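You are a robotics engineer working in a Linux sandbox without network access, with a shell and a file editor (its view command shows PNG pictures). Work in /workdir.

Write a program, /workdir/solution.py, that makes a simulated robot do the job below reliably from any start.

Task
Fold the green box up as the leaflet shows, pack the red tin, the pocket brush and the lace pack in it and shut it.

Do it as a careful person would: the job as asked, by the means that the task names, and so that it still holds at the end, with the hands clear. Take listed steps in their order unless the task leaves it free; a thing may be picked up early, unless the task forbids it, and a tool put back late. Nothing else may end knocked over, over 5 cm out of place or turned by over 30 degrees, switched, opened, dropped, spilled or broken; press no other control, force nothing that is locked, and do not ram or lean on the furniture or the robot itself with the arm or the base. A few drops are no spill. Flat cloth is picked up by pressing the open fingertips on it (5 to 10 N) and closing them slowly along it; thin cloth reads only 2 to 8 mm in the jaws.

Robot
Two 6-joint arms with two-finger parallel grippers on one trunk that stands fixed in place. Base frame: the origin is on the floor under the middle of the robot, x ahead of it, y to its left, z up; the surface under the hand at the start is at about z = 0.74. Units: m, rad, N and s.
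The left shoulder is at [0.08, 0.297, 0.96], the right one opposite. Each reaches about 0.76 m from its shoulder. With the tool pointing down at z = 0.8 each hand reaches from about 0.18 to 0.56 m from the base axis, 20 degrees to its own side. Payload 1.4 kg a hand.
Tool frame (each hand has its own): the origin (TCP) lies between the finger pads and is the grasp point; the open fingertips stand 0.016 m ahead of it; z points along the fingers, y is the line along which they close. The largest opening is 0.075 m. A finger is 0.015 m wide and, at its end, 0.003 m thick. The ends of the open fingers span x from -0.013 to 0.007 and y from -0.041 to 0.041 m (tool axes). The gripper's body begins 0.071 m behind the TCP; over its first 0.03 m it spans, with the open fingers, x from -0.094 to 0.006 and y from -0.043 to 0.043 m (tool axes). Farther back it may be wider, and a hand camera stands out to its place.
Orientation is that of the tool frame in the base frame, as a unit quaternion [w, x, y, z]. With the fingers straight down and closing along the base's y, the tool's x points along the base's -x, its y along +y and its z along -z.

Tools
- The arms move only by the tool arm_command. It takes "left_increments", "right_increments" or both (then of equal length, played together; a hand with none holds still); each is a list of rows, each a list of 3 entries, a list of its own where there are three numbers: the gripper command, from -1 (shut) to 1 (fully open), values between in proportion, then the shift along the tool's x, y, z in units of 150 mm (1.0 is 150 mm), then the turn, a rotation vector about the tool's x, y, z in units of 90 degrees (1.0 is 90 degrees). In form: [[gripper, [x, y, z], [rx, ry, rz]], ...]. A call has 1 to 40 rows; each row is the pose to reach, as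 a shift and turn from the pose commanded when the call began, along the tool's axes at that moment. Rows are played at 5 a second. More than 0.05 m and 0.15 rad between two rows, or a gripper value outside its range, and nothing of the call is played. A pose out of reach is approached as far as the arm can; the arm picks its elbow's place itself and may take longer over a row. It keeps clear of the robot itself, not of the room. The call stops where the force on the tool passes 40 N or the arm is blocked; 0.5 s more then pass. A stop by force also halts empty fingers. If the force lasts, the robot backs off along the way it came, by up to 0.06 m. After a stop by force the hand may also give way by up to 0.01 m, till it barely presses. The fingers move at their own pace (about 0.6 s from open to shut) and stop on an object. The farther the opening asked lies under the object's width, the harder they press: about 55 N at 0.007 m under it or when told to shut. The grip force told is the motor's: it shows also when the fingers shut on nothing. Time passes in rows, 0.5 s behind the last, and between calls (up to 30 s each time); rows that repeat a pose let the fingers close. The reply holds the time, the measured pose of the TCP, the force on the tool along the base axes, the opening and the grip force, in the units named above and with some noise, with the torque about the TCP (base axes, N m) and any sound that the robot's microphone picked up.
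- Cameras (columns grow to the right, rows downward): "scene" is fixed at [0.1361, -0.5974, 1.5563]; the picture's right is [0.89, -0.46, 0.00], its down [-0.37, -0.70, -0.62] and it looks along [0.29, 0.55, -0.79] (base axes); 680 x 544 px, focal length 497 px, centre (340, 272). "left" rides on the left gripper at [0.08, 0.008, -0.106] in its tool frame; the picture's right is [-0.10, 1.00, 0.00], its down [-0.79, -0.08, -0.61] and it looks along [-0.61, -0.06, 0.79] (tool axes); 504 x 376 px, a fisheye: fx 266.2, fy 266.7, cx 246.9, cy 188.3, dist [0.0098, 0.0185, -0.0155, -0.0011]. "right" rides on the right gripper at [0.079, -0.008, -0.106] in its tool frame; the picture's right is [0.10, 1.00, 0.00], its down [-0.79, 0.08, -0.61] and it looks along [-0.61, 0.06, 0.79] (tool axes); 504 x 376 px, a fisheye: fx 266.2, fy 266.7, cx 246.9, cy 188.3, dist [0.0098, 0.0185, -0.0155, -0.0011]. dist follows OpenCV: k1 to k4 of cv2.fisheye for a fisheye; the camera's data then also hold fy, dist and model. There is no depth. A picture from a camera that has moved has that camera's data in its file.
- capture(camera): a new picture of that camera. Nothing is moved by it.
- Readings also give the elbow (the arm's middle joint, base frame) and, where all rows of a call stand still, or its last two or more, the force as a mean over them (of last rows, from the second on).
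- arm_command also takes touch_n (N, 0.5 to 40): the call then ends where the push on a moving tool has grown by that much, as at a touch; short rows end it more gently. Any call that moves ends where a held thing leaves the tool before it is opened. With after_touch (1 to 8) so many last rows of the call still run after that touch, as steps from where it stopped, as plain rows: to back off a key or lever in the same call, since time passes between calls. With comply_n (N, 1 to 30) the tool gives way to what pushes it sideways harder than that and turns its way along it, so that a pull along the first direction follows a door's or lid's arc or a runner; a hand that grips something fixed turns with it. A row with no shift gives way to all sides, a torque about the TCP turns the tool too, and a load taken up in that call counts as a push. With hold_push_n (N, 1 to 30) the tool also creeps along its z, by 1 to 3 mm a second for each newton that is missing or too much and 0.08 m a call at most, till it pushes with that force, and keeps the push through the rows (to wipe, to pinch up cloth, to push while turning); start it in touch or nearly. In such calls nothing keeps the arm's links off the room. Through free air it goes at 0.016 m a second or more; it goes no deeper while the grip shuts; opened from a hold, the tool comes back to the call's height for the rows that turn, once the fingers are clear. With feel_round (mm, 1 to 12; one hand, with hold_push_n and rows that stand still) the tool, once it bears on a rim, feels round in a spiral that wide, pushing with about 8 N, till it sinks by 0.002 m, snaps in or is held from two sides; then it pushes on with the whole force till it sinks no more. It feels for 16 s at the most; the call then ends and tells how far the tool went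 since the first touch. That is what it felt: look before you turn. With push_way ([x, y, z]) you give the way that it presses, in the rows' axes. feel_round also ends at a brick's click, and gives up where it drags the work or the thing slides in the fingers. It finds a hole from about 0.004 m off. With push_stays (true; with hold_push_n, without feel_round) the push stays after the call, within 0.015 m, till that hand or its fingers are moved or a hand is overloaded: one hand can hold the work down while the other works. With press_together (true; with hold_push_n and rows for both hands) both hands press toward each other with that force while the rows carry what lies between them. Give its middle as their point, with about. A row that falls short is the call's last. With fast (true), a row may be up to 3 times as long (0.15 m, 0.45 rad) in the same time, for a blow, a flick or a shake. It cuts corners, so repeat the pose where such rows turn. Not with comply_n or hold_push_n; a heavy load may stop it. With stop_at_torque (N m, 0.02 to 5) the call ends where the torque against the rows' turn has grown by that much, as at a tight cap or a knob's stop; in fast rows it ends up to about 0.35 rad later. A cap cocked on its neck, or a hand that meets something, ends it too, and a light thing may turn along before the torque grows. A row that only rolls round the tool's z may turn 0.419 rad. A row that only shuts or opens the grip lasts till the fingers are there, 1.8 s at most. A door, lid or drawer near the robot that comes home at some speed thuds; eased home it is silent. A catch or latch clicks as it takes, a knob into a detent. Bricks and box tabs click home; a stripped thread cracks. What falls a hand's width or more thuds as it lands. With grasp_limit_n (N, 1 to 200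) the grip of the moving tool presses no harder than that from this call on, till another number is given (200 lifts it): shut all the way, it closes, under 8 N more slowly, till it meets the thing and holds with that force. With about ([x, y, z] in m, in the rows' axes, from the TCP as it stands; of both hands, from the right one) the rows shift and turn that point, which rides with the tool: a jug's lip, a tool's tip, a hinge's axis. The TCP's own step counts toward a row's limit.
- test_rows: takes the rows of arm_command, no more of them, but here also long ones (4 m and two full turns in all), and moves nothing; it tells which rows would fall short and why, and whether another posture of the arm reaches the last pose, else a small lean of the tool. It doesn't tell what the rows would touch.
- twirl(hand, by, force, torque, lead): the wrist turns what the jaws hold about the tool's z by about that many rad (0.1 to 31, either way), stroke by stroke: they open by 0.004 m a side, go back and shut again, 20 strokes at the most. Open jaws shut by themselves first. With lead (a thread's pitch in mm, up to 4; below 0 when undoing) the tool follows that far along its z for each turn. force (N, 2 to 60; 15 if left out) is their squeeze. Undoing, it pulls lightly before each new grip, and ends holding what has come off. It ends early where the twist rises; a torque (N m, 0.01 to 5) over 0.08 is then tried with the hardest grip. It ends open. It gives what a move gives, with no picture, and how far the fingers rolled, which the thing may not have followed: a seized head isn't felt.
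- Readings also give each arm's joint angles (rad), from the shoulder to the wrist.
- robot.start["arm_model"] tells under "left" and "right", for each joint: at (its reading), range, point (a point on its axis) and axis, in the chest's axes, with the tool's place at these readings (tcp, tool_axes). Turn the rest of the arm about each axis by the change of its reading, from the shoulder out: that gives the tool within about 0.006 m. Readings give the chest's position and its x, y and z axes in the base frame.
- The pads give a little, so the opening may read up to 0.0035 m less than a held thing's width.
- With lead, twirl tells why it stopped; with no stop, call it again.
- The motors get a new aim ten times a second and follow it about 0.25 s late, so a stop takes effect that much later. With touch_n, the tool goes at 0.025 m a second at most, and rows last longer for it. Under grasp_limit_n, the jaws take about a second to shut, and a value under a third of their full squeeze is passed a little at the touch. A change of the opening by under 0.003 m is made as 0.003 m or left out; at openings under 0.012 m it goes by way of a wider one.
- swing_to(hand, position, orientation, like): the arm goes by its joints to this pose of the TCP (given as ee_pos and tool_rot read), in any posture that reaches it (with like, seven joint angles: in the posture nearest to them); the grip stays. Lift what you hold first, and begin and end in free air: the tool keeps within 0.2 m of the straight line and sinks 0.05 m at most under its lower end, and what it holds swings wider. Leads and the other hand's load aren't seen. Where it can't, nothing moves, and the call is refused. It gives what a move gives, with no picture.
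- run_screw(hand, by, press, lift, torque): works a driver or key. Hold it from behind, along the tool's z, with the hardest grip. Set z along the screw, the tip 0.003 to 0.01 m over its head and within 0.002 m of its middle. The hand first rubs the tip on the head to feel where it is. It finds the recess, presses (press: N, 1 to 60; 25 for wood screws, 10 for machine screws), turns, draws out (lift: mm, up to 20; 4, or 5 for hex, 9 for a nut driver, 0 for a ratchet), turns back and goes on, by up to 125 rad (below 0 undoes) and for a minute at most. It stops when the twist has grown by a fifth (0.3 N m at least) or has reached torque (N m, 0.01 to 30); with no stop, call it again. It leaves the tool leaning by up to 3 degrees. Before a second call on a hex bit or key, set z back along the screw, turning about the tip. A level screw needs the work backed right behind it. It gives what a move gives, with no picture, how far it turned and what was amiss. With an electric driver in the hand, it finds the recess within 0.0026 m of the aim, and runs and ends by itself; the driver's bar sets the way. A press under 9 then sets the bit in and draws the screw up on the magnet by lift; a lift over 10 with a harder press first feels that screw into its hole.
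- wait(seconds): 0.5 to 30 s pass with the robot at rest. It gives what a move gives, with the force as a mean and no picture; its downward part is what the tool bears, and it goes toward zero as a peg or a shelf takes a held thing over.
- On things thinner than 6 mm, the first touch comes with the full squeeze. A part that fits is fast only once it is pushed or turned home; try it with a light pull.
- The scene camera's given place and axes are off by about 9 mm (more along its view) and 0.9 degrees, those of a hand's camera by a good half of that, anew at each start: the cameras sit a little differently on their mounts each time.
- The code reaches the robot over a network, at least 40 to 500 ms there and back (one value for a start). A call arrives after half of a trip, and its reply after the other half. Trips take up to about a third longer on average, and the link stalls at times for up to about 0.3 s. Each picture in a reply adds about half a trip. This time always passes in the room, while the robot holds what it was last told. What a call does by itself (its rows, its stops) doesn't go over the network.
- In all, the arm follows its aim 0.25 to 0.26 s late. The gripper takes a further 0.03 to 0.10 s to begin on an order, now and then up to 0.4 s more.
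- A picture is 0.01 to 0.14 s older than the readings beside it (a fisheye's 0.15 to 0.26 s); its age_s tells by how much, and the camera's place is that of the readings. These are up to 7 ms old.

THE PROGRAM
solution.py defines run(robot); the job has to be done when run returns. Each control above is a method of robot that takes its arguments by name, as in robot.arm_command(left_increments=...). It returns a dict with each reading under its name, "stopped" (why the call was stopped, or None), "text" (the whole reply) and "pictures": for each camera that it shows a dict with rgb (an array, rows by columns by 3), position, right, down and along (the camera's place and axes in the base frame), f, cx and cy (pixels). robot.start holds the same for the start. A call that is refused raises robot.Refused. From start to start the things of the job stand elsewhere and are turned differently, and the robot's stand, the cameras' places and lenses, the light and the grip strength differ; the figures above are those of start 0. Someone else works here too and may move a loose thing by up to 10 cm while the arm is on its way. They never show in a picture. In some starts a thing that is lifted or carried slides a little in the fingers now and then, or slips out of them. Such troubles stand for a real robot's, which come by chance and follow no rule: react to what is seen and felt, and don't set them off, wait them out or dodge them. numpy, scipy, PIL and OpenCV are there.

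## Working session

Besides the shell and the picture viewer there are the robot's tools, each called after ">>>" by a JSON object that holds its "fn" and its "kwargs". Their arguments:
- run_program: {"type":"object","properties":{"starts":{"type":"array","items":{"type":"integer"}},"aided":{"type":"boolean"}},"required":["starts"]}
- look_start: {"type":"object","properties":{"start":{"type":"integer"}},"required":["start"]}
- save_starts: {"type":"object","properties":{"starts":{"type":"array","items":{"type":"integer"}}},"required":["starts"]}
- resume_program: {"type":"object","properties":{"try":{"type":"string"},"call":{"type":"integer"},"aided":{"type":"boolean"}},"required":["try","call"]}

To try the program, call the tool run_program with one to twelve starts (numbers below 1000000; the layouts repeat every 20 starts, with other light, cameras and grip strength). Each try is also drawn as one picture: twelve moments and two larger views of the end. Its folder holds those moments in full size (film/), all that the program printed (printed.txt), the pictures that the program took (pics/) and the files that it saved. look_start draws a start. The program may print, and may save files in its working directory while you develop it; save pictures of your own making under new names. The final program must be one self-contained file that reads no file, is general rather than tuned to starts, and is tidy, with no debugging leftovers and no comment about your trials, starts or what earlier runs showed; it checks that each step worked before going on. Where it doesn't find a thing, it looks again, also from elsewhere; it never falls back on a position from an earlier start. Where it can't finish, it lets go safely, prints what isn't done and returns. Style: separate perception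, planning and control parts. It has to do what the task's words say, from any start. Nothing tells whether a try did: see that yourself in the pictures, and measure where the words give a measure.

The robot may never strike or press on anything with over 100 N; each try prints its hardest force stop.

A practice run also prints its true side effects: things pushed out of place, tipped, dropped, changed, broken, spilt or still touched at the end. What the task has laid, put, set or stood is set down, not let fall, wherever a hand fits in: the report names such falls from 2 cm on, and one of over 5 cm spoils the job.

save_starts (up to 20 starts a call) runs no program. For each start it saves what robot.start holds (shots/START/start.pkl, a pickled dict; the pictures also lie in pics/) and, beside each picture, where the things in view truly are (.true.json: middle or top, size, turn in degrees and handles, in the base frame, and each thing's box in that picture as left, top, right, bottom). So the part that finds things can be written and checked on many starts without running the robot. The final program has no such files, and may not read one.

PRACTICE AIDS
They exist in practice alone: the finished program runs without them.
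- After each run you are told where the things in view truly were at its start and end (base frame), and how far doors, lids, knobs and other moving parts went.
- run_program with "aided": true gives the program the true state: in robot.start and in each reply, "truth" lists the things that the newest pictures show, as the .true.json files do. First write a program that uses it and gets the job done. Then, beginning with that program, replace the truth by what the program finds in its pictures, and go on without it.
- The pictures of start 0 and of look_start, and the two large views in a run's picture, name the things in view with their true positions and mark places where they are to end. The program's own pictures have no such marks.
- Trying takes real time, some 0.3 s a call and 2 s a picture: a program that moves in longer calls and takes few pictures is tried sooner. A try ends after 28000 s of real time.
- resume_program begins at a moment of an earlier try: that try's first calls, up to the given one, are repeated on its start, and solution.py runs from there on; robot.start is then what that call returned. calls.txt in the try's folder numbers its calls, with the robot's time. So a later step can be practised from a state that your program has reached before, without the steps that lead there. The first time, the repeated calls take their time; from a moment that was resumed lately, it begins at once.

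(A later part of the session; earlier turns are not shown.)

```bash
cd /workdir && cat src/g_actions.py src/h_control.py
```

```text
# =============================================================================
# Planning: the options for each step
# =============================================================================

SIDES = [("side", 1), ("side", -1)]
WINGS = [("wing", 1), ("wing", -1)]
FRONT_EARS = [("front ear", 1), ("front ear", -1)]
BACK_EARS = [("back ear", 1), ("back ear", -1)]
FRONT = ["front", "rim", "inner"] + FRONT_EARS
LID = ["back", "lid", "flap"] + WINGS


def both(*values):
    return [sign * value for value in values for sign in ((1, -1) if value else (1,))]


def handles(box):
    """The walls by which the box can be slid about."""
    return [name for name in SIDES if box.angles[name] > 55]


def stances(box, name, spins, tilts, alongs, per_degree=1 / 150):
    creases = {along: box.crease(name, along) for along in alongs}
    return [(abs(tilt) * per_degree + abs(along) / 400, Stance(creases[along], spin, tilt))
            for spin, tilt, along in itertools.product(spins, tilts, alongs)]


def presses(box, spots, leans, tilts, spins, force, drag=0.0, hold=0.0):
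    """Options for pressing on a spot of the box, the hand leaning over to its front; earlier values are preferred."""
    def make(spot, lean, tilt, spin):
        R = box.pose.R @ turn((1, 0, 0), lean) @ turn((0, 1, 0), tilt) @ axes_zy(-UP, (1, 0, 0)) @ turn(UP, spin)
        return pin(R, box.at(*spot), force, box.way(0, 1, 0) * drag, hold)

    return [Option(k / 40 + j / 20 + abs(tilt) / 200, make, spot, lean, tilt, spin)
            for (k, spot), (j, lean), tilt, spin in itertools.product(enumerate(spots), enumerate(leans), tilts, spins)]


def pry_action(box, name):
    return Action("pry", [Option(penalty + (50 - lean) / 33, pry, stance, PANELS[name].length, box.angles[name], lean)
                          for penalty, stance in stances(box, name, (0, 180), both(0, 7, 15), both(0, 20), 1 / 18)
                          for lean in (50, 42, 35)], family(name), {name: 21})


def swing_action(box, name, tops):
    return Action("swing", [Option(penalty + (tops[0] - top) / 120, raise_and_swing, stance, PANELS[name].length,
                                   box.angles[name], top, outcome={name: KEEP * top + 2})
                            for penalty, stance in stances(box, name, (0, 180), both(0, 20, 35), both(0, 25))
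                            for top in tops], family(name))


def press_action(box, name):
    return Action("press", [Option(penalty, press_over, stance, PANELS[name].length, box.angles[name], 150)
                            for penalty, stance in stances(box, name, (90, -90), both(0, 20), both(0, 20))],
                  family(name), dict.fromkeys(family(name), -18) | {name: 90})


def fold_over_action(box, name):
    return Action("fold", [Option(penalty + (38 - lean) / 50, fold_over, stance, PANELS[name].length, box.angles[name], 158, lean)
                           for penalty, stance in stances(box, name, (0, 180), both(0, 15), both(0, 20))
                           for lean in (38, 32)], family(name), {name: 93})


def crease_action(box, name):
    """The next stage in creasing a panel that lies on the table. The card keeps only part of each fold."""
    angle = box.angles[name]
    if angle < 14:
        return pry_action(box, name)
    if name in SIDES:
        tops = (140,) if handles(box) else (140, 130, 120, 112)
        return swing_action(box, name, tops) if angle < 77 else press_action(box, name)
    if name in WINGS:
        return swing_action(box, name, (128, 120)) if angle < 60 else fold_over_action(box, name)
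    return swing_action(box, name, (125,))


def ear_action(box, name):
    angle, up = box.angles[name], np.sign(box.crease(name).R[2, 1])
    pins = Pins(presses(box, [(0, -180, 3), (60, -185, 3), (-60, -185, 3)], (25, 45), both(0, 25), (0, 90, 180, 270), 7)
                + presses(box, [(0, 180, 3), (0, 250, 3)], (-25, -45), both(0, 25), (0, 90, 180, 270), 7), ["inner", "lid"])
    grips = [(tilt, Stance(box.crease(name, up * 8), spin, tilt - up * 90)) for spin in (0, 180) for tilt in both(0, 10, 20)]
    return Action("ear", [Option(abs(tilt) / 150 + (152 - top) / 30, roll_ear, stance, angle, top, pins=pins,
                                 outcome={name: KEEP * top + 2})
                          for tilt, stance in grips if ear_radius(stance) < 46 for top in (152, 146, 138)],
                  [name, PANELS[name].parent])


def roll_action(box):
    pins = Pins(presses(box, [(0, 30, 3), (0, 18, 3)], (-25, -18, -32), both(0, 20), (90, 270), 11), ["base"], during=slice(2, 4))
    return Action("roll", [Option(penalty, roll_over, stance, *(box.angles[name] for name in FRONT[:3]), pins=pins)
                           for penalty, stance in stances(box, "front", (0, 180), both(0, 12, 25, 35), (0,))],
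                  FRONT, dict.fromkeys(FRONT, 90))


def seat_action(box):
    spots = [(x, -76, 65) for x in both(0, 30)]
    return Action("seat", presses(box, spots, (-10, -20, 0), both(0, 20, 35), (0, 90, 180, 270), 21), FRONT)


def base_pins(box, folds):
    return Pins(presses(box, [(0, y, 3) for y in (5, -10, 20)], (25, 32, 18), both(0, 15), (0, 90, 180, 270), 12),
                ["base"], folds)


def lift_action(box):
    pins = base_pins(box, {"back": 55})
    return Action("lift", [Option((50 - top) / 40 + abs(tilt) / 150 + abs(along) / 400, lift_lid, box, along, spin, tilt, top,
                                  pins=pins)
                           for top, spin, tilt, along in itertools.product((50, 42), (0, 180), both(0, 15, 30), both(0, 25))],
                  LID, {"back": 18})


def raise_action(box):
    back, lid = box.angles["back"], box.angles["lid"]
    pins = {top: base_pins(box, {"back": top, "lid": lid + 12}) for top in (89, 82, 75)}
    return Action("raise", [Option(penalty + (89 - top) / 40, raise_back, stance, back, lid, top, pins=pins[top])
                            for penalty, stance in stances(box, "back", (0, 180), both(0, 15, 30), (0,))
                            for top in pins], LID, {"back": 42})


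def shut_action(box):
    if box.angles["back"] + box.angles["lid"] > 162:
        spots = [(x, -50, 65) for x in both(0, 25)]
        return Action("press shut", presses(box, spots, both(0, 15), both(0, 20), (0, 90, 180, 270), 15, hold=5.0), LID,
                      dict.fromkeys(LID, 90))
    pins = {side: Pins(presses(box, [(side * x, -78, 62) for x in (35, 48)], (70, 64, 76), both(0, 20), (90, 270), 16, 4),
                       FRONT, {"back": 90, "lid": 55}, slice(2, 5)) for side in (1, -1)}
    return Action("shut", [Option(abs(tilt) / 150 + abs(along) / 200, shut, Stance(box.crease("back", along), spin, tilt),
                                  *(box.angles[name] for name in LID[:3]), pins=pins[np.sign(along)])
                           for spin, tilt, along in itertools.product((0, 180), both(0, 10, 20, 28), both(25, 40))],
                  LID + FRONT, dict.fromkeys(LID + BACK_EARS, 90))


def drag_action(box, goal):
    shift = goal @ box.pose.inverse()
    return Action("drag", [Option(penalty + abs(90 + lean - box.angles[name]) / 150, carry, stance, box.angles[name], lean, shift)
                           for name in handles(box) for lean in both(0, 18) if 90 + lean - box.angles[name] < 36
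                           for penalty, stance in stances(box, name, (0, 180), both(0, 20, 35), both(0, 25))], SIDES)


def item_yaws(name):
    return range(0, 360, 30 if name == "red tin" else 180)


def pick_action(name, item):
    def make(yaw, tilt, lean):
        spun = Slab(item.pose @ Pose(R=turn(UP, yaw)), 2 * item.half)
        return pick(spun, spun.pose.R @ turn((1, 0, 0), lean) @ turn((0, 1, 0), tilt) @ DOWN)

    return Action("pick", [Option(abs(tilt) / 150 + abs(lean) / 50, make, yaw, tilt, lean)
                           for yaw, tilt, lean in itertools.product(item_yaws(name), both(0, 12, 24, 34), both(0, 8))],
                  [name, "board"])


def rake_action(name, item, hand, distance):
    inward = unit((ARM_BASE[hand] - item.pose.p) * [1, 1, 0])
    way = item.pose.R[:, 1] * np.sign(item.pose.R[:, 1] @ inward)
    way = way if way @ inward > 0.6 else inward
    return Action("rake", [Option(tilt / 150 + abs(spin) / 900, rake, item, way, distance, tilt, spin)
                           for tilt, spin in itertools.product((10, 20, 28, 36, 44, 52), both(0, 90))],
                  [name, "board"], hands=[hand])


def put_action(box, name, hand, grip):
    """`grip` is the item's pose in the tool's frame. The flat goods lie on the robot's side of the box, the tin beyond."""
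    near, size = -np.sign(box.pose.R[0, 0]), GOODS[name]
    x, y = {"red tin": (-45, 6), "pocket brush": (30, 34), "lace pack": (30, -19)}[name]

    def make(yaw, dx, dy, lean):
        tipped = turn((1, 0, 0), lean)
        lift = CARD + size[2] / 2 + size[1] / 2 * abs(tipped[2, 1])
        pose = box.pose @ Pose(((x + dx) * near * MM, (y + dy) * MM, lift), turn(UP, yaw) @ tipped)
        return put(pose @ grip.inverse(), size[1])

    shifts = [(0, 0), (0, -16), (0, 16)] if name == "red tin" else [(0, 0), (-4, 3)]
    return Action("put", [Option(math.hypot(*shift) / 200 + abs(lean) / 60, make, yaw, *shift, lean)
                          for yaw, shift, lean in itertools.product(item_yaws(name), shifts, both(0, 8, 15))],
                  ["base", name], hands=[hand])


def plan_transfer(planner, name, least):
    """The worth of the best pair of a pick and a put for an item, the plan for that pick, and the grip that it gives."""
    item, best = planner.slabs[name], (least, None, None)
    action = pick_action(name, item)
    for option, hand in itertools.product(sorted(action.options, key=lambda option: option.penalty), HANDS):
        taking = planner.plan(Action("pick", [option], action.touched, hands=[hand]), max(best[0] + option.penalty, 0.15))
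        if taking:
            grip = taking.strokes[1].ways[0].pose.inverse() @ item.pose
            setting = planner.plan(put_action(planner.box, name, hand, grip), max(best[0], 0.05))
            if setting and setting.worth > best[0]:
                best = (min(taking.worth, setting.worth), taking, grip)
    return best


# =============================================================================
# Control
# =============================================================================

class Arms:
    """Both arms, moved by true tool poses in the base frame."""

    def __init__(self, robot):
        self.robot, self.reply = robot, robot.start
        self.calibration = {hand: Calibration(hand) for hand in HANDS}
        self.commanded = {hand: self.read(hand) for hand in HANDS}
        self.way = {hand: Way(self.pose(hand), self.gap(hand)) for hand in HANDS}
        self.effort = {hand: np.zeros(3) for hand in HANDS}
        self.adrift, self.carrying, self.clicks = set(), dict.fromkeys(HANDS, False), 0

    def read(self, hand):
        return Pose.from_quaternion(self.reply[hand + "_ee_pos"], self.reply[hand + "_tool_rot"])

    def pose(self, hand):
        return self.calibration[hand].true(self.read(hand))

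    def gap(self, hand):
        return self.reply[hand + "_finger_gap"]

    def holding(self, hand):
        return self.gap(hand) > 10 * MM

    def force(self, hand):
        return np.array(self.reply.get(hand + "_mean force", self.reply[hand + "_contact_force"]))

    def recalibrate(self, calibration):
        self.calibration = calibration
        for hand in HANDS:
            self.way[hand] = Way(calibration[hand].true(self.commanded[hand]), self.way[hand].opening)

    def command(self, hand, way, rounds=3):
        """The motor pose that holds a waypoint: the soft joints are wound up to give its wrench."""
        read = self.calibration[hand].read(way.pose, rounds)
        if not way.wrench.any():
            return read
        posture = Posture(hand, read)
        return posture.turned(read, posture.torques(way.wrench, read.p) / JOINT_STIFFNESS)

    def rows(self, hand, path):
        start = self.commanded[hand]
        return [[-1.0 if self.carrying[hand] else min(1.0, max(-1.0, 2 * way.opening / MAX_GAP - 1)),
                 (start.R.T @ (pose.p - start.p) / 0.15).tolist(),
                 (rotation_vector(start.R.T @ pose.R) / (math.pi / 2)).tolist()] for pose, way in path]

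    def interpolate(self, hand, ways, speed):
        path = [(self.commanded[hand], self.way[hand])]
        for way in ways:
            begin = path[-1][1]
            changes = np.array([way.pose.minus(begin.pose), self.command(hand, way).minus(path[-1][0])])
            count = max(1, math.ceil(np.linalg.norm(changes[:, :3], axis=1).max() / (speed * MM) - 1e-6),
                        math.ceil(np.linalg.norm(changes[:, 3:], axis=1).max() / min(0.135, speed / 100)))
            for share in np.arange(1, count + 1) / count:
                between = Way(begin.pose.towards(way.pose, share), begin.opening + (way.opening - begin.opening) * share,
                              begin.wrench + (way.wrench - begin.wrench) * share)
                path.append((self.command(hand, between), between))
        return path[1:]

    def move(self, ways, speed=42, **options):
        """Moves the hands through their waypoints together. Returns why it stopped, if it did."""
        paths = {hand: self.interpolate(hand, own, speed) for hand, own in ways.items()}
        count = max(map(len, paths.values()))
        paths = {hand: path + path[-1:] * (count - len(path)) for hand, path in paths.items()}
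        for first in range(0, count, 40):
            part = {hand: path[first:first + 40] for hand, path in paths.items()}
            self.reply = self.robot.arm_command(
                **{hand + "_increments": self.rows(hand, path) for hand, path in part.items()}, **options)
            stopped, text, idle = self.reply["stopped"], self.reply["text"], dict(self.way)
            self.clicks += "".join(re.findall(r"heard:.*", text)).count("click")
            short = re.search(r"hand out of reach.*?row (\d+).*", text)
            for hand, path in part.items():
                self.commanded[hand], self.way[hand] = path[int(short[1]) - 1 if short else -1]
            if stopped or short:
                self.adrift.update(HANDS)
            for hand in HANDS if stopped else ():
                self.commanded[hand], self.way[hand] = self.read(hand), Way(self.pose(hand), self.way[hand].opening)
            slipped = re.search(r"stopped in row (\d+).*left the tool", text)
            if slipped and not short:
                left = {hand: [way for _, way in path[first + int(slipped[1]) - 1:]] for hand, path in paths.items()}
                return self.move({hand: [way] for hand, way in idle.items() if way.wrench.any()} | left, speed, **options)
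            if stopped or short:
                return stopped or short[0]
        return None

    def follow(self, hand, ways, speed, limit, settle=0.0, **options):
        """Moves a hand from waypoint to waypoint, adding the force (up to `limit`) that keeps its tips on the path."""
        tip = np.array(TIP) * MM
        for count, way in enumerate(ways + ways[-1:] * (6 if settle else 0)):
            stopped = self.move({hand: [way.pushing(self.effort[hand])]}, speed, **options)
            if stopped:
                return stopped
            goal = way.pose(tip)
            error = goal - self.pose(hand)(tip)
            spent = np.linalg.norm(self.effort[hand]) > 0.99 * limit
            if count >= len(ways) - 1 and (np.linalg.norm(error) < settle * MM or spent):
                break
            effort = self.effort[hand] + 0.8 * Posture(hand, self.read(hand)).stiffness(goal) @ error
            self.effort[hand] = effort * min(1.0, limit / np.linalg.norm(effort))
        return None

    def click_home(self, hand, ways, speed):
        """Moves a hand from waypoint to waypoint until both tabs have clicked."""
        for way in ways:
            stopped = None if self.clicks >= 2 else self.move({hand: [way, way]}, speed)
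            if stopped:
                return stopped
        return None

    def let_go(self, hand):
        """Eases a hand off whatever it holds or presses."""
        here, self.carrying[hand] = Way(self.pose(hand), min(self.gap(hand) + 0.02, MAX_GAP)), False
        self.move({hand: [here, here, here.backed(30), here.backed(40).raised(30)]}, 12, grasp_limit_n=200)

    def travel(self, hand, ways):
        """Moves a hand through free air, and makes sure of its commanded pose if that was in doubt."""
        stopped = self.move({hand: ways})
        pose = self.commanded[hand]
        if not stopped and (hand in self.adrift or np.linalg.norm(self.read(hand).p - pose.p) > 6 * MM):
            try:
                self.reply = self.robot.swing_to(hand=hand, position=pose.p.tolist(), orientation=pose.quaternion(),
                                                 like=list(self.reply[hand + "_joint angles"]))
                self.adrift.discard(hand)
            except self.robot.Refused:
                pass
        return stopped

    def wait(self, seconds):
        self.reply = self.robot.wait(seconds=seconds)

    def play(self, hand, strokes):
        """Plays strokes until one is stopped. Returns why, if one was."""
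        for stroke in strokes:
            self.carrying[hand] = stroke.carrying
            if stroke.firm:
                stopped = self.follow(hand, stroke.ways, stroke.speed, stroke.firm, **stroke.options)
            elif stroke.until_click:
                stopped = self.click_home(hand, stroke.ways, stroke.speed)
            else:
                stopped, self.effort[hand] = self.move({hand: stroke.ways}, stroke.speed, **stroke.options), np.zeros(3)
            if stopped:
                return stopped
            if stroke.hold:
                self.wait(stroke.hold)
        return None


class Cameras:
    """Takes pictures, with what is known of each camera's place and colour cast."""

    def __init__(self, arms):
        self.arms, self.tints, self.scene = arms, {}, None

    def view(self, name, picture):
        view, arms = View(picture, name, self.tints.get(name)), self.arms
        if name in HANDS:
            view.read = arms.read(name)
        self.place(view)
        if name == "scene":
            view.block_slab(ROBOT_PLATE)
        for hand in HANDS:
            view.block(*arm_balls(hand, arms.pose(hand), arms.gap(hand)), own=hand == name)
        return view

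    def place(self, view):
        if view.name in HANDS:
            arm = self.arms.calibration[view.name]
            view.pose = arm.true(view.read) @ arm.mount(view.read.inverse() @ view.given)
        if self.scene:
            view.pose, view.doubt = (view.pose, (MM, 0.004)) if view.name in HANDS else (self.scene, (MM, 0.001))

    def look(self, name):
        if name in HANDS:
            self.arms.wait(0.5)
        return self.view(name, self.arms.robot.capture(camera=name)["pictures"][name])
```

```bash
cd /workdir && cat src/i_job.py; cat dev/harness.py dev/x1.py dev/x2.py dev/mk.sh dev/lg.sh dev/a8.py
```

```text
# =============================================================================
# The job
# =============================================================================

# Where the box is best worked on (x, y, yaw) with its lid to the right; turned or mirrored if the lid lies to the left.
WALL_STATION, FRONT_STATION, LID_STATION = (0.378, -0.215, 195), (0.37, -0.08, 170), (0.39, -0.10, 178)
PARKED = {"left": Pose((0.22, 0.46, 0.99), turn(UP, 40) @ DOWN), "right": Pose((0.17, -0.53, 0.99), turn(UP, -55) @ DOWN)}
SEARCH_SPOTS = [np.array([x, y, TABLE_Z]) for x, y in ((0.5, 0.25), (0.33, 0.35), (0.35, 0.1), (0.6, 0.05), (0.45, -0.4))]
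COMFORT, EASY_REACH = 0.5, 0.535


class Job:
    def __init__(self, robot):
        self.arms = Arms(robot)
        self.cameras, self.planner = Cameras(self.arms), Planner(self.arms)
        self.station, self.board, self.locked, self.doubted = WALL_STATION, None, [], Pose()

    @property
    def box(self):
        return self.planner.box

    # ----- moving about

    def go(self, hand, way, margin=0.015):
        for _ in range(3):
            if not self.arms.travel(hand, self.planner.transit(hand, way, margin)):
                return
        raise Failure("the %s hand's way is blocked" % hand)

    def park(self, *hands):
        for hand in hands:
            if np.linalg.norm(self.arms.pose(hand).p - PARKED[hand].p) > 0.04:
                self.go(hand, Way(PARKED[hand], MAX_GAP))

    def look_from(self, hand, target, bearing, **stance):
        way = self.planner.viewpoint(hand, target, bearing, **stance)
        if way is None:
            return []
        self.park(other(hand))
        return [] if self.arms.travel(hand, self.planner.transit(hand, way, 0.028)) else [self.cameras.look(hand)]

    def look_at(self, spot, aside=0.0):
        hand = nearer_hand(spot)
        return self.look_from(hand, spot, bearing_of(spot - ARM_BASE[hand]) + aside)

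    # ----- finding things

    def survey(self):
        """Finds the blank, calibrates both arms and the scene camera on it, and maps what stands near."""
        first = [self.cameras.view(name, picture) for name, picture in self.arms.robot.start["pictures"].items()]
        self.planner.set_box(search_blank(first) or Box(Pose((0, 0, 0))))
        self.park(*HANDS)
        scene = self.cameras.look("scene")
        blank = search_blank([scene]) or search_blank(first + [scene])
        if blank is None:
            raise Failure("the flat box is nowhere to be seen")
        self.planner.set_box(blank)
        self.map_table(first + [scene])
        views = [view for hand in HANDS for view in self.circle(hand)]
        for hand in HANDS:
            self.cameras.tints[hand] = np.median([view.tint for view in views if view.name == hand], axis=0)
        for view in views:
            view.balance(self.cameras.tints[view.name])
        calibration, blank, _ = calibrate(views, blank)
        self.arms.recalibrate(calibration)
        self.planner.set_box(blank)
        self.cameras.scene = Fit([scene], blank, 1e-5, reaches=(24, 16, 10, 6, 4, 3)).views[0].pose
        self.cameras.tints["scene"] = scene.tint
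        for view in views + [scene]:
            self.cameras.place(view)
        self.map_table([scene] + views)
        self.check_board()

    def circle(self, hand):
        """Pictures of the blank in many postures of one arm."""
        spots = sorted((self.box.at(0, y, 0) for y in (-110, 0, 130, 220)), key=lambda spot: np.linalg.norm(spot - ARM_BASE[hand]))
        views = []
        for k, (roll, lean, pitch, distance) in enumerate(((-80, -15, 0, 0.27), (-70, 12, 15, 0.22), (0, 20, 20, 0.3),
                                                           (5, -15, 0, 0.23), (75, -20, 10, 0.3), (80, 15, 0, 0.24))):
            for spot in spots[k % 3::-1]:
                seen = self.look_from(hand, spot, bearing_of(spot - ARM_BASE[hand]) + roll, lean=lean, pitch=pitch, distance=distance)
                views += seen
                if seen:
                    break
        return views

    def map_table(self, views):
        self.map_board(views)
        leaflet = find_leaflet(views)
        if leaflet:
            self.planner.slabs["leaflet"] = Slab(leaflet @ Pose((0.045, 0, LEAFLET[1] / 2 - 0.03)), (0.1, *(LEAFLET + [0.02, 0.08])))

    def map_board(self, views):
        board = find_board(views)
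        if board:
            self.board = board
            self.planner.slabs["board"] = Slab(board.shifted(-UP * BOARD[2] / 2), BOARD + [0, BOARD_LABEL, 0])
            self.planner.slabs["goods"] = Slab(board.shifted(UP * 0.011), (0.095, 0.25, 0.022))
        return board

    def check_board(self):
        """Takes a near look at the goods' board, searching the table for it if need be."""
        for spot in ([self.board.p] if self.board else []) + SEARCH_SPOTS:
            views = self.look_at(spot, -25)
            if self.map_board(views):
                self.map_board(views + self.look_at(self.board.p, 25))
                return
        raise Failure("the goods are nowhere to be seen")

    def observe(self, hand, worked, *outcomes):
        """Looks at the box from two sides, and from more if need be, until its model fits the pictures."""
        guesses, views, fit = [*outcomes, self.box], [], None
        self.planner.set_box(*guesses)
        ahead = wrap(2 * self.box.pose.yaw()) / 2
        nearer = math.copysign(70, wrap(self.arms.pose(hand).yaw() + 180 - ahead))
        for eye, aside in itertools.product((hand, other(hand)), (nearer, -nearer, 0)):
            along = self.box.pose.inverse()(self.box.crease(worked[0]).p)[1] / MM
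            seen = self.look_from(eye, self.box.at(0, 0.85 * along, 20) + turn(UP, ahead)[:, 0] * 0.035, ahead + aside)
            views += seen + ([self.cameras.look("scene")] if seen and not views else [])
            if seen and len(views) > 2:
                fit = track(views, guesses, worked, self.locked)
                if fit.sound and (fit.doubt.get(worked[0], 0) < 2 and max(fit.doubt.values(), default=0) < 6 or len(views) > 4):
                    break
                self.planner.set_box(fit.box, *guesses)
        if not fit or not fit.sound:
            raise Failure("the box cannot be made out")
        self.planner.set_box(fit.box)

    def drift(self, hand):
        """The small shift from the model to the box as a hand sees it from close by, or None if it has been moved."""
        loose = {name: 1.5 for name in HINGES if abs(self.box.angles[name]) > 8}
        fit = Fit([self.cameras.look(hand)], self.box, 0.004, loose, (12, 8, 5, 3))
        shift, tool = fit.box.pose @ self.box.pose.inverse(), self.arms.pose(hand)
        if fit.matched > 0.45 * fit.expected - 3 and tool.apart(shift @ tool, 0.05) < 7.5 * MM:
            return shift
        checked, self.doubted = self.doubted.apart(self.box.pose) < 5 * MM, self.box.pose
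        return Pose() if checked else None

    def find(self, name):
        """Looks for an item, first where it should be, and notes all the goods in sight."""
        slabs = self.planner.slabs
        spots = [slabs[name].pose.p if name in slabs else self.board.p, *np.linspace(self.box.pose.p, self.board.p, 3)]
        for aside, spot in [*itertools.product((0, 70, -70), spots), *itertools.product((0,), SEARCH_SPOTS)]:
            for view in self.look_at(spot, aside):
                found = {each: find_item(view, each, spot, self.box, self.board) for each in GOODS}
                slabs.update({each: Slab(pose, GOODS[each]) for each, pose in found.items() if pose})
                if found[name]:
                    return
        raise Failure("the %s is nowhere to be seen" % name)

    def item_drift(self, hand, name):
        """The small shift from an item's model to the item under a hand, or None if it has been moved."""
        model = self.planner.slabs[name].pose
        seen = find_item(self.cameras.look(hand), name, model.p, self.box, self.board)
        if seen is None:
            return None
        seen = Pose(seen.p, turn(UP, wrap(2 * (seen.yaw() - model.yaw())) / 2) @ model.R)
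        self.planner.slabs[name] = Slab(seen, GOODS[name])
        return seen @ model.inverse() if seen.apart(model, 0.04) < 13 * MM else None

    # ----- doing one step

    def approach(self, hand, strokes, margin=0.015):
        """Takes a hand to where some strokes begin and fits them to the box as seen from there; None if it is gone."""
        self.go(hand, strokes[0].ways[0], margin)
        shift = self.drift(hand)
        return shift and [stroke.moved(shift) for stroke in strokes]

    def perform(self, plan):
        """Carries out a plan. Returns False if the box was no longer where the plan has it."""
        hand, helper = plan.hand, other(plan.hand)
        self.park(hand if plan.pin else helper)
        pin = self.approach(helper, plan.pin) if plan.pin else []
        if pin is None:
            return False
        pinned = pin and plan.option.pins.during.stop or len(plan.strokes)
        strokes = None if self.arms.play(helper, pin[:2]) else self.approach(hand, plan.strokes)
        stopped = strokes and self.arms.play(hand, strokes[:pinned])
        self.arms.play(helper, pin[2:])
        if stopped or strokes and self.arms.play(hand, strokes[pinned:]):
            self.arms.let_go(hand)
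        return bool(strokes)

    def attempt(self, plan, worked, outcome):
        """Carries out a plan and looks at what came of it."""
        performed = self.perform(plan)
        self.observe(plan.hand, worked, *[outcome] * performed)
        return performed

    def slide(self, goal):
        """Slides the box to a pose by one of its standing sides, in stages if need be."""
        for _ in range(5):
            if goal.apart(self.box.pose) < 0.014:
                return
            stages = [self.box.pose.towards(goal, share) for share in (1.0, 0.6, 0.35, 0.2)]
            plans = ((stage, self.planner.plan(drag_action(self.box, stage), least)) for least in (0.5, 0.2) for stage in stages)
            stage, plan = next((found for found in plans if found[1]), (None, None))
            if plan is None:
                return
            self.attempt(plan, SIDES, Box(stage, self.box.angles))

    def station_pose(self):
        x, y, yaw = self.station
        if self.box.pose.R[0, 0] > 0:
            y, yaw = (y, yaw - 180) if self.station == WALL_STATION else (-y, 180 - yaw)
        return Pose.planar(x, y, TABLE_Z, yaw)

    def move_to(self, station):
        self.station = station
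        self.slide(next(self.planner.places(self.station_pose()), self.box.pose))

    def prepare(self, make, avoid=()):
        """Plans an action, first sliding the box to a better place for it if that is needed and possible."""
        def fresh():
            action = make(self.box)
            for index in avoid:
                action.options[index % len(action.options)].penalty += 0.3
            return action

        for _ in range(2):
            action = fresh()
            plan = self.planner.plan(action, 0.05)
            best, goal = plan.worth + 0.1 if plan else -np.inf, None
            if best >= COMFORT + 0.1 or not handles(self.box):
                break
            for pose in itertools.islice(self.planner.places(self.station_pose()), 500):
                there = self.planner.plan(action, max(best, 0.2), pose, enough=0.85)
                if there and there.worth > best:
                    best, goal = there.worth, pose
                if best >= COMFORT + 0.2:
                    break
            if goal is None:
                break
            self.slide(goal)
        else:
            plan = self.planner.plan(fresh(), 0.05)
        if plan is None:
            raise Failure("neither hand can reach to %s" % action.name)
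        return plan

    def work(self, what, done, make, hinges, tries=5):
        """Repeats an action, differently if it did not help, until it has had its effect."""
        failed = {}
        for _ in range(tries):
            if done():
                return
            before = self.box.angles[hinges[0]]
            plan = self.prepare(make, failed.get(make(self.box).name, ()))
            if self.attempt(plan, hinges, self.box.folded(plan.outcome)) and self.box.angles[hinges[0]] < before + 4:
                failed.setdefault(plan.action.name, []).append(plan.action.options.index(plan.option))
        if not done():
            raise Failure("%s: it stands at %.0f degrees" % (what, self.box.angles[hinges[0]]))

    def crease(self, name, least):
        self.work("folding the " + title(name), lambda: self.box.angles[name] >= least,
                  lambda box: crease_action(box, name), family(name), 8)

    # ----- the steps

    def raise_sides(self):
        def ease(name):
            plan = self.planner.plan(crease_action(self.box, name))
            return plan.worth if plan else -1

        first, second = sorted(SIDES, key=ease, reverse=True)
        self.crease(first, 56)
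        self.move_to(WALL_STATION)
        self.crease(second, 86)
        self.crease(first, 86)

    def turn_ears(self):
        for name in BACK_EARS + FRONT_EARS:
            self.work("turning in the " + title(name), lambda: self.box.angles[name] >= 83,
                      lambda box: ear_action(box, name), [name, PANELS[name].parent])

    def roll_front(self):
        self.crease("inner", 14)
        self.station, self.arms.clicks = FRONT_STATION, 0
        self.work("rolling the front wall over", lambda: self.box.angles["front"] >= HOOKED, roll_action, FRONT)
        self.locked = FRONT + SIDES
        self.planner.set_box(self.box.folded(dict.fromkeys(self.locked, 90)))
        for make in (roll_action, seat_action) * 3:
            if self.arms.clicks < 2 or make is seat_action:
                if self.attempt(self.prepare(make), FRONT, self.box) and make is seat_action and self.arms.clicks >= 2:
                    return
        print("The front wall's tabs were not heard to click home.")

    def crease_lid(self):
        self.move_to(LID_STATION)
        self.crease("flap", 62)
        for name in WINGS:
            self.crease(name, 88)

    def raise_back(self):
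        self.work("lifting the lid", lambda: self.box.angles["back"] >= 11, lift_action, LID[:3] + BACK_EARS)
        self.work("raising the back wall", lambda: self.box.angles["back"] >= 30, raise_action, LID[:3] + BACK_EARS)

    def pack(self):
        self.check_board()
        del self.planner.slabs["goods"]
        for name in GOODS:
            self.pack_item(name)
        for name in GOODS:
            if not self.packed(name):
                self.pack_item(name)

    def packed(self, name, slack=0.0):
        """Whether an item lies in the box, clear of where the wings and the flap go in."""
        pose, half = self.box.pose.inverse() @ self.planner.slabs[name].pose, GOODS[name][:2] / 2
        extent = half if name == "red tin" else abs(pose.R[:2, :2]) @ half
        return np.all(abs(pose.p[:2] - [0, 5 * MM]) + extent < np.array([83, 72]) * MM + slack)

    def make_way(self, name):
        """Slides the box to where an item can be both taken and put into it. Returns whether there is such a place."""
        for pose in itertools.islice(self.planner.places(self.station_pose()), 0, 1200, 8):
            if plan_transfer(self.planner.with_box(Box(pose, self.box.angles)), name, 0.25)[1]:
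                self.slide(pose)
                return True
        return False

    def pack_item(self, name):
        for _ in range(9):
            self.find(name)
            if self.packed(name):
                return
            item = self.planner.slabs[name]
            worth, taking, grip = plan_transfer(self.planner, name, -0.3)
            if taking is None and self.packed(name, 15 * MM):
                return
            hand = nearer_hand(item.pose.p)
            beyond = np.linalg.norm((item.pose.p - ARM_BASE[hand])[:2]) - EASY_REACH
            if worth < 0.15 and beyond < 0.02 and self.make_way(name):
                continue
            raking = worth < 0.15 and self.planner.plan(rake_action(name, item, hand, max(beyond, 0.02)), 0.05)
            if not raking and not taking:
                raise Failure("the %s is out of reach" % name)
            self.transfer(name, raking or taking, None if raking else grip)
        raise Failure("the %s does not get into the box" % name)

    def transfer(self, name, taking, grip):
        """Takes an item into the box, or without a grip only rakes it nearer."""
        hand = taking.hand
        self.park(other(hand))
        self.go(hand, taking.strokes[0].ways[0])
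        shift = self.item_drift(hand, name)
        if shift is None:
            return
        stopped = self.arms.play(hand, [stroke.moved(shift) for stroke in taking.strokes])
        if stopped or grip and not self.set_down(hand, name, grip):
            self.arms.let_go(hand)

    def set_down(self, hand, name, grip):
        """Sets a held item down in the box, or else back where it lay. Returns False if it is lost or the hand stopped."""
        origin = self.planner.slabs.pop(name).pose
        for _ in range(3):
            setting = self.arms.holding(hand) and self.planner.plan(put_action(self.box, name, hand, grip), -0.2)
            strokes = setting and self.approach(hand, setting.strokes, 0.04)
            if strokes or not setting:
                break
            self.observe(hand, LID[:3])
        if not self.arms.holding(hand):
            return False
        if not strokes:
            strokes = put(origin @ grip.inverse(), GOODS[name][1])
            self.go(hand, strokes[0].ways[0], 0.04)
        self.planner.slabs[name] = Slab(strokes[1].ways[0].pose @ grip, GOODS[name])
        return not self.arms.play(hand, strokes)

    def shut(self):
        for name in GOODS:
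            self.planner.slabs.pop(name)
        self.work("shutting the lid", lambda: self.box.angles["lid"] + self.box.angles["back"] > 174, shut_action,
                  ["lid", "back", "flap"])


def run(robot):
    job = Job(robot)
    steps = [("finding the box", job.survey), ("sides up", job.raise_sides), ("ears in", job.turn_ears),
             ("front wall", job.roll_front), ("flap and wings", job.crease_lid), ("back wall", job.raise_back),
             ("packing", job.pack), ("shutting", job.shut)]
    for count, (_, step) in enumerate(steps):
        try:
            step()
        except (Failure, robot.Refused) as trouble:
            print("Stopped: %s. Not done: %s." % (trouble, ", ".join(name for name, _ in steps[count:])))
            break
    job.park(*HANDS)



import pickle, os, re, sys, time, glob
np.set_printoptions(precision=1,suppress=True,linewidth=200)
class Spy:
    """dev wrapper: prints unusual reply lines, collects truth"""
    def __init__(s,robot):
        s._r=robot; s.start=robot.start; s.Refused=robot.Refused; s.truth={}; s.n=0; s._note(robot.start)
    def _note(s,rep):
        for t in rep.get('truth') or []: s.truth[t['name']]=t
        s.fresh=[t['name'] for t in rep.get('truth') or []]
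    def __getattr__(s,name):
        def f(**k):
            rep=getattr(s._r,name)(**k); s._note(rep); s.n+=1
            if name!='capture':
                for l in rep['text'].split('\n'):
                    if not re.match(r'(stops so far|left_|right_|chest|time_s|(left|right) joints allow)',l): log('  !',s.n,name,l[:200])
            return rep
        return f
def log(*a):
    with open('log.txt','a') as f: print(*a,file=f)
def ckname(r): return '/workdir/ck/%.1f_%s.pkl'%(r['time_s'],'_'.join('%.3f'%v for v in r['left_ee_pos']+r['right_ee_pos']))
def enc(o):
    if isinstance(o,Pose): return ('Pose',o.p,o.R)
    if isinstance(o,Box): return ('Box',enc(o.pose),o.angles)
    if isinstance(o,Slab): return ('Slab',enc(o.pose),o.half*2)
    if isinstance(o,dict): return {k:enc(v) for k,v in o.items()}
    if isinstance(o,list): return [enc(v) for v in o]
    return o
def dec(o):
    if isinstance(o,tuple) and isinstance(o[0],str) and o[0] in('Pose','Box','Slab'): return Pose(o[1],o[2]) if o[0]=='Pose' else {'Box':Box,'Slab':Slab}[o[0]](dec(o[1]),o[2])
    if isinstance(o,dict): return {k:dec(v) for k,v in o.items()}
    if isinstance(o,list): return [dec(v) for v in o]
    return o
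def overlay(view,box,name=None):
    im=np.ascontiguousarray(view.rgb[...,::-1]).copy(); im=cv2.resize(im,None,fx=1.5,fy=1.5)
    im[cv2.resize(view.blocked,None,fx=1.5,fy=1.5)>.5,0]|=64
    for n,f in box.frames().items():
        P=f(EDGES[n][0]); uv=view.project(P); d=np.linalg.norm(P-view.pose.p,axis=1); vis=cast(box.frames(),view.pose.p,(P-view.pose.p)/d[:,None])[0]>d-.005
        for u,v in zip(uv,vis):
            if v and abs(u).max()<2000: cv2.circle(im,(int((u[0]*1.5+.25)*16),int((u[1]*1.5+.25)*16)),16,(0,0,255),-1,shift=4)
    if name: cv2.imwrite(name,im)
    return im
NAMES={'front':'front wall','rim':'wall top','inner':'inner wall','back':'back wall','lid':'lid','flap':'lid flap'}
for _s,_n in((1,'right'),(-1,'left')): NAMES|={('side',_s):_n+' side',('front ear',_s):_n+' front ear',('back ear',_s):_n+' back ear',('wing',_s):_n+' lid wing'}
def tangles(robot):
    out={k:robot.truth['green box '+n]['now'] for k,n in NAMES.items() if 'green box '+n in robot.truth}
    for n,t in robot.truth.items():
        if 'flap' in n and 'now' in t: out['flap']=t['now']
    return out
def short(n): return n[:2] if isinstance(n,str) else ''.join(w[0] for w in n[0].split())+'+-'[n[1]<0]
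def astr(a,ref=None): return ' '.join('%s%.0f'%(short(k),v) for k,v in a.items() if abs(v-(ref[k] if ref else 0))>1.5)
def pstr(p): return '(%.0f,%.0f,%.0f)'%(p.p[0]*1000,p.p[1]*1000,p.yaw()%360)
def encview(v): return {a:enc(b) if a!='blocked' else np.packbits(b>.5) for a,b in v.__dict__.items() if a in('name','given','pose','focal','centre','lens','doubt','read','blocked','tint')}|{'png':cv2.imencode('.png',v.rgb)[1]}
def decview(d):
    v=View.__new__(View); v.__dict__.update(dec(d)); v.rgb=cv2.imdecode(d['png'],1); v.blocked=np.unpackbits(d['blocked']).reshape(v.rgb.shape[:2]).astype(np.float32); v.balance(v.tint)
    if v.name=='scene': v.block_slab(ROBOT_PLATE)
    return v
def load(f):
    d=pickle.load(open(f,'rb')); vs=d.pop('views'); return dec(d)|{'views':[decview(v) for v in vs]}
STEPS='survey raise_sides turn_ears roll_front crease_lid raise_back pack shut'.split()
class Dev(Job):
    """logging, checkpoints and dumps"""
    def __init__(s,robot):
        s.robot=Spy(robot); super().__init__(s.robot); s.step=0; s.off=np.zeros(6); s.count=0; s.tag=''; look=s.cameras.look
        def spy(n): s.seen=look(n); return s.seen
        s.cameras.look=spy
    def save(s):
        A=s.arms; A.wait(.5)
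        d=dict(cal={h:c.values for h,c in A.calibration.items()},cmd=enc(A.commanded),way={h:(enc(w.pose),w.opening,w.wrench) for h,w in A.way.items()},n=s.robot.n,truth=s.robot.truth,
               own=enc({k:v for k,v in s.__dict__.items() if k not in('robot','arms','cameras','planner','seen')}),box=enc(s.box),slabs=enc(s.planner.slabs),tints=s.cameras.tints,scene=enc(s.cameras.scene),clicks=A.clicks)
        pickle.dump(d,open(ckname(A.reply),'wb')); return s.robot.n
    def restore(s,f=None):
        A=s.arms
        if f is None:
            if s.robot.start['time_s']<1: return
            f=ckname(s.robot.start)
            if not os.path.exists(f):
                key=lambda n:np.array([float(v) for v in n[12:-4].split('_')]); f=min(glob.glob('/workdir/ck/*'),key=lambda n:np.abs((key(n)-key(f))*[.001,1,1,1,1,1,1]).sum()); print('nearest ck',f)
        d=pickle.load(open(f,'rb')); s.robot.n=d['n']; s.robot.truth=d['truth']; A.clicks=d['clicks']
        A.calibration={h:Calibration(h,v) for h,v in d['cal'].items()}; A.commanded=dec(d['cmd']); A.way={h:Way(dec(w[0]),*w[1:]) for h,w in d['way'].items()}
        s.__dict__.update(dec(d['own'])); s.planner.set_box(dec(d['box'])); s.planner.slabs=dec(d['slabs']); s.cameras.tints=d['tints']; s.cameras.scene=dec(d['scene'])
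    def dump(s,kind,views,**k):
        s.count+=1; pickle.dump(enc(dict(tag=s.tag,true=tangles(s.robot),truth=s.robot.truth,off=s.off,slabs=s.planner.slabs,board=s.board)|k)|dict(views=[encview(v) for v in views]),open('%s%03d.pkl'%(kind,s.count),'wb'))
    def true_pose(s):
        tb=s.robot.truth['green box']; return Pose.planar(*tb['centre'][:2],.74,tb['yaw'])
    def map_table(s,views):
        if not s.cameras.scene: return super().map_table(views)
        if 'green box' in s.robot.truth: s.off=s.box.pose.minus(s.true_pose())
        s.dump('sur',views,box=s.box); super().map_table(views); L=s.planner.slabs.get('leaflet')
        log('survey',len(views),'box',pstr(s.box.pose),'off',s.off*[1e3,1e3,1e3,57,57,57],'board',s.board and pstr(s.board),'leaflet',L and pstr(L.pose@Pose((-.045,0,-.1275))))
    def perform(s,plan):
        a=plan.option.arguments; s.tag='%s %s r%.2f p%.2f#%d%s'%(plan.action.name,plan.hand[0],plan.rating,plan.option.penalty,plan.action.options.index(plan.option),' pin' if plan.pin else '')
        return super().perform(plan)
    def observe(s,hand,worked,*outcomes):
        old=s.box; t0=s.arms.reply['time_s']; LAST.clear()
        try: super().observe(hand,worked,*outcomes)
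        finally:
            if LAST: s.dump('obs',LAST['views'],box=LAST['guesses'][0],prev=old,hinges=worked,fixed=s.locked,fit=LAST['fit'].box)
        d=(outcomes[0] if outcomes else old).pose.inverse()@s.box.pose; tb=s.robot.truth.get('green box',{}); tr=tangles(s.robot); F=LAST['fit']
        err=' '.join('%s%.0f'%(short(k),tr[k]) for k in tr if abs(s.box.angles[k]-tr[k])>(2.5 if k==worked[0] else 6))
        log('%d t%.0f o%d %s: %s%s | v%d %.2f at %s d %s %.1f%s'%(s.save(),s.arms.reply['time_s'],s.count,s.tag,astr(s.box.angles,old.angles),err and ' TRUE '+err,len(LAST['views']),F.matched/F.expected,pstr(s.box.pose),np.round(d.p[:2]*1000).astype(int),d.yaw(),' TILT %s'%tb['tilt'] if tb.get('tilt',0)>1 else '')); s.tag=''
    def drift(s,hand):
        r=super().drift(hand); s.dump('app',[s.seen],box=s.box); T=s.arms.pose(hand); s.tag+=' ~%s'%('MOVED' if r is None else '%.0f'%(1000*T.apart(r@T,.05))); return r
    def find(s,name):
        try: super().find(name)
        finally: s.dump('goo',[s.seen],box=s.box)
        log(s.save(),'t%.0f o%d goods'%(s.arms.reply['time_s'],s.count),name,s.box.pose.inverse()(s.planner.slabs[name].pose.p)*1000,s.robot.truth.get(name,{}).get('tilt'))
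    def item_drift(s,hand,name):
        p=s.planner.slabs[name].pose; r=super().item_drift(hand,name); s.dump('gap',[s.seen],box=s.box); log('  item drift',r and '%.0f'%(1000*p.apart(r@p,.04))); return r
    def transfer(s,name,taking,grip):
        log('  transfer',taking.action.name,taking.hand,'%.2f'%taking.worth,taking.option.arguments[-3:]); return super().transfer(name,taking,grip)
Aided=Dev
LAST={}; _track=track
def track(views,guesses,*a):
    F=_track(views,guesses,*a); LAST.update(views=views,guesses=guesses,fit=F); return F
def drive(J,last='shut'):
    J.restore()
    try:
        while J.step<=STEPS.index(last):
            getattr(J,STEPS[J.step])(); J.step+=1; log(J.save(),'DONE',STEPS[J.step-1],'t%.0f'%J.arms.reply['time_s'],astr(tangles(J.robot)))
    except Failure as e: log('FAILED',e); print('FAILED',STEPS[J.step],e)
    J.park(*HANDS); J.cameras.look('scene'); print('END',astr(tangles(J.robot)))
def peek(J,tag,h,frame,names,cam='scene'):
    J.cameras.look(cam); A=J.arms; I=frame.inverse(); o=np.array(TIP)*MM; P=A.pose(h)(o); t=tangles(J.robot)
    print(f"{tag} tip={I(P)*1000} lag={I.R@(P-A.way[h].pose(o))*1000} F={I.R@A.force(h)} gap={A.gap(h)*1000:.1f} eff={I.R@A.effort[h]}",*['%s %.0f'%(short(n),t[n]) for n in names])
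def run(robot): drive(Aided(robot))
def run(robot):
    J=Aided(robot); J.restore(); A=J.arms; name=('front ear',-1)
    plan=J.planner.plan(ear_action(J.box,name),.05); h=plan.hand; g=other(h); S=plan.strokes; fr=J.box.pose; t0=J.true_pose()
    J.park(h); J.go(g,plan.pin[0].ways[0]); A.play(g,plan.pin[:2]); J.go(h,S[0].ways[0])
    def pk(tag):
        peek(J,tag,h,fr,[name,('side',-1)]); d=t0.inverse()@J.true_pose(); print('    box',d.p[:2]*1000,'%.1f'%d.yaw(),'rot',np.degrees(fr.R.T@A.pose(h).minus(A.way[h].pose)[3:]),'pin',fr.inverse()(A.pose(g)(np.array(TIP)*MM))*1000,fr.R.T@A.force(g))
    A.play(h,S[:1]); pk('around'); J.cameras.look(h)
    W=S[1].ways
    for part in (W[:2],W[2:4],W[4:7],W[7:10],W[10:]):
        A.play(h,[Stroke(part,11)]); pk('roll'); J.cameras.look(h)
#!/bin/sh
cd /workdir; cat src/*.py dev/harness.py dev/$1.py > solution.py; python3 -m py_compile solution.py
#!/bin/sh
# compact log
for r in "$@"; do echo "== $r"; grep -v "left the tool" $r/log.txt | sed -E 's/ t[0-9]+ / /; s/ r1.00//; s/ p0.00//; s/ \| v3 0\.[789][0-9]/ |/; s/ at \([0-9,-]*\)//; s/ d \[ ?-?[0-5] +-?[0-5]\] -?[01]\.[0-9]//; s/ \|$//; s/ ~[012]\b//g; s/arm_command //' | cut -c1-140 | tr '\n' ';' ; echo; done
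exec(open('/workdir/dev/all.py').read())
def byn(run,n):
    t=[l.split()[1][1:] for l in open('/workdir/runs/%s/log.txt'%run) if l.startswith('%d t'%n)][0]
    for f in glob.glob('/workdir/ck/*'):
        if abs(float(os.path.basename(f).split('_')[0])-float(t))<1 and pickle.load(open(f,'rb'))['n']==n:
            J=offline(); J.restore(f); return J
def detail(J,plan):
    P=J.planner; h=plan.hand
    for i,s in enumerate(plan.strokes):
        for w in s.ways[::max(1,len(s.ways)//5)]+s.ways[-1:]:
            c=J.arms.command(h,w); p=Posture(h,c); print(i,'margin %.2f clear %.0f self %.0f'%(p.margin,1000*P.clearance(h,w,plan.action.touched),1000*P.self_clearance(h,c,w.opening,None)),np.degrees(p.joints))
if __name__=='__main__':
  J=byn('049_start1',272); plan=J.planner.plan(ear_action(J.box,('front ear',-1)),.05); print(plan.rating,plan.option.penalty); detail(J,plan); print(J.box.pose.inverse()(plan.pin[1].ways[0].pose.p)*1000)
```

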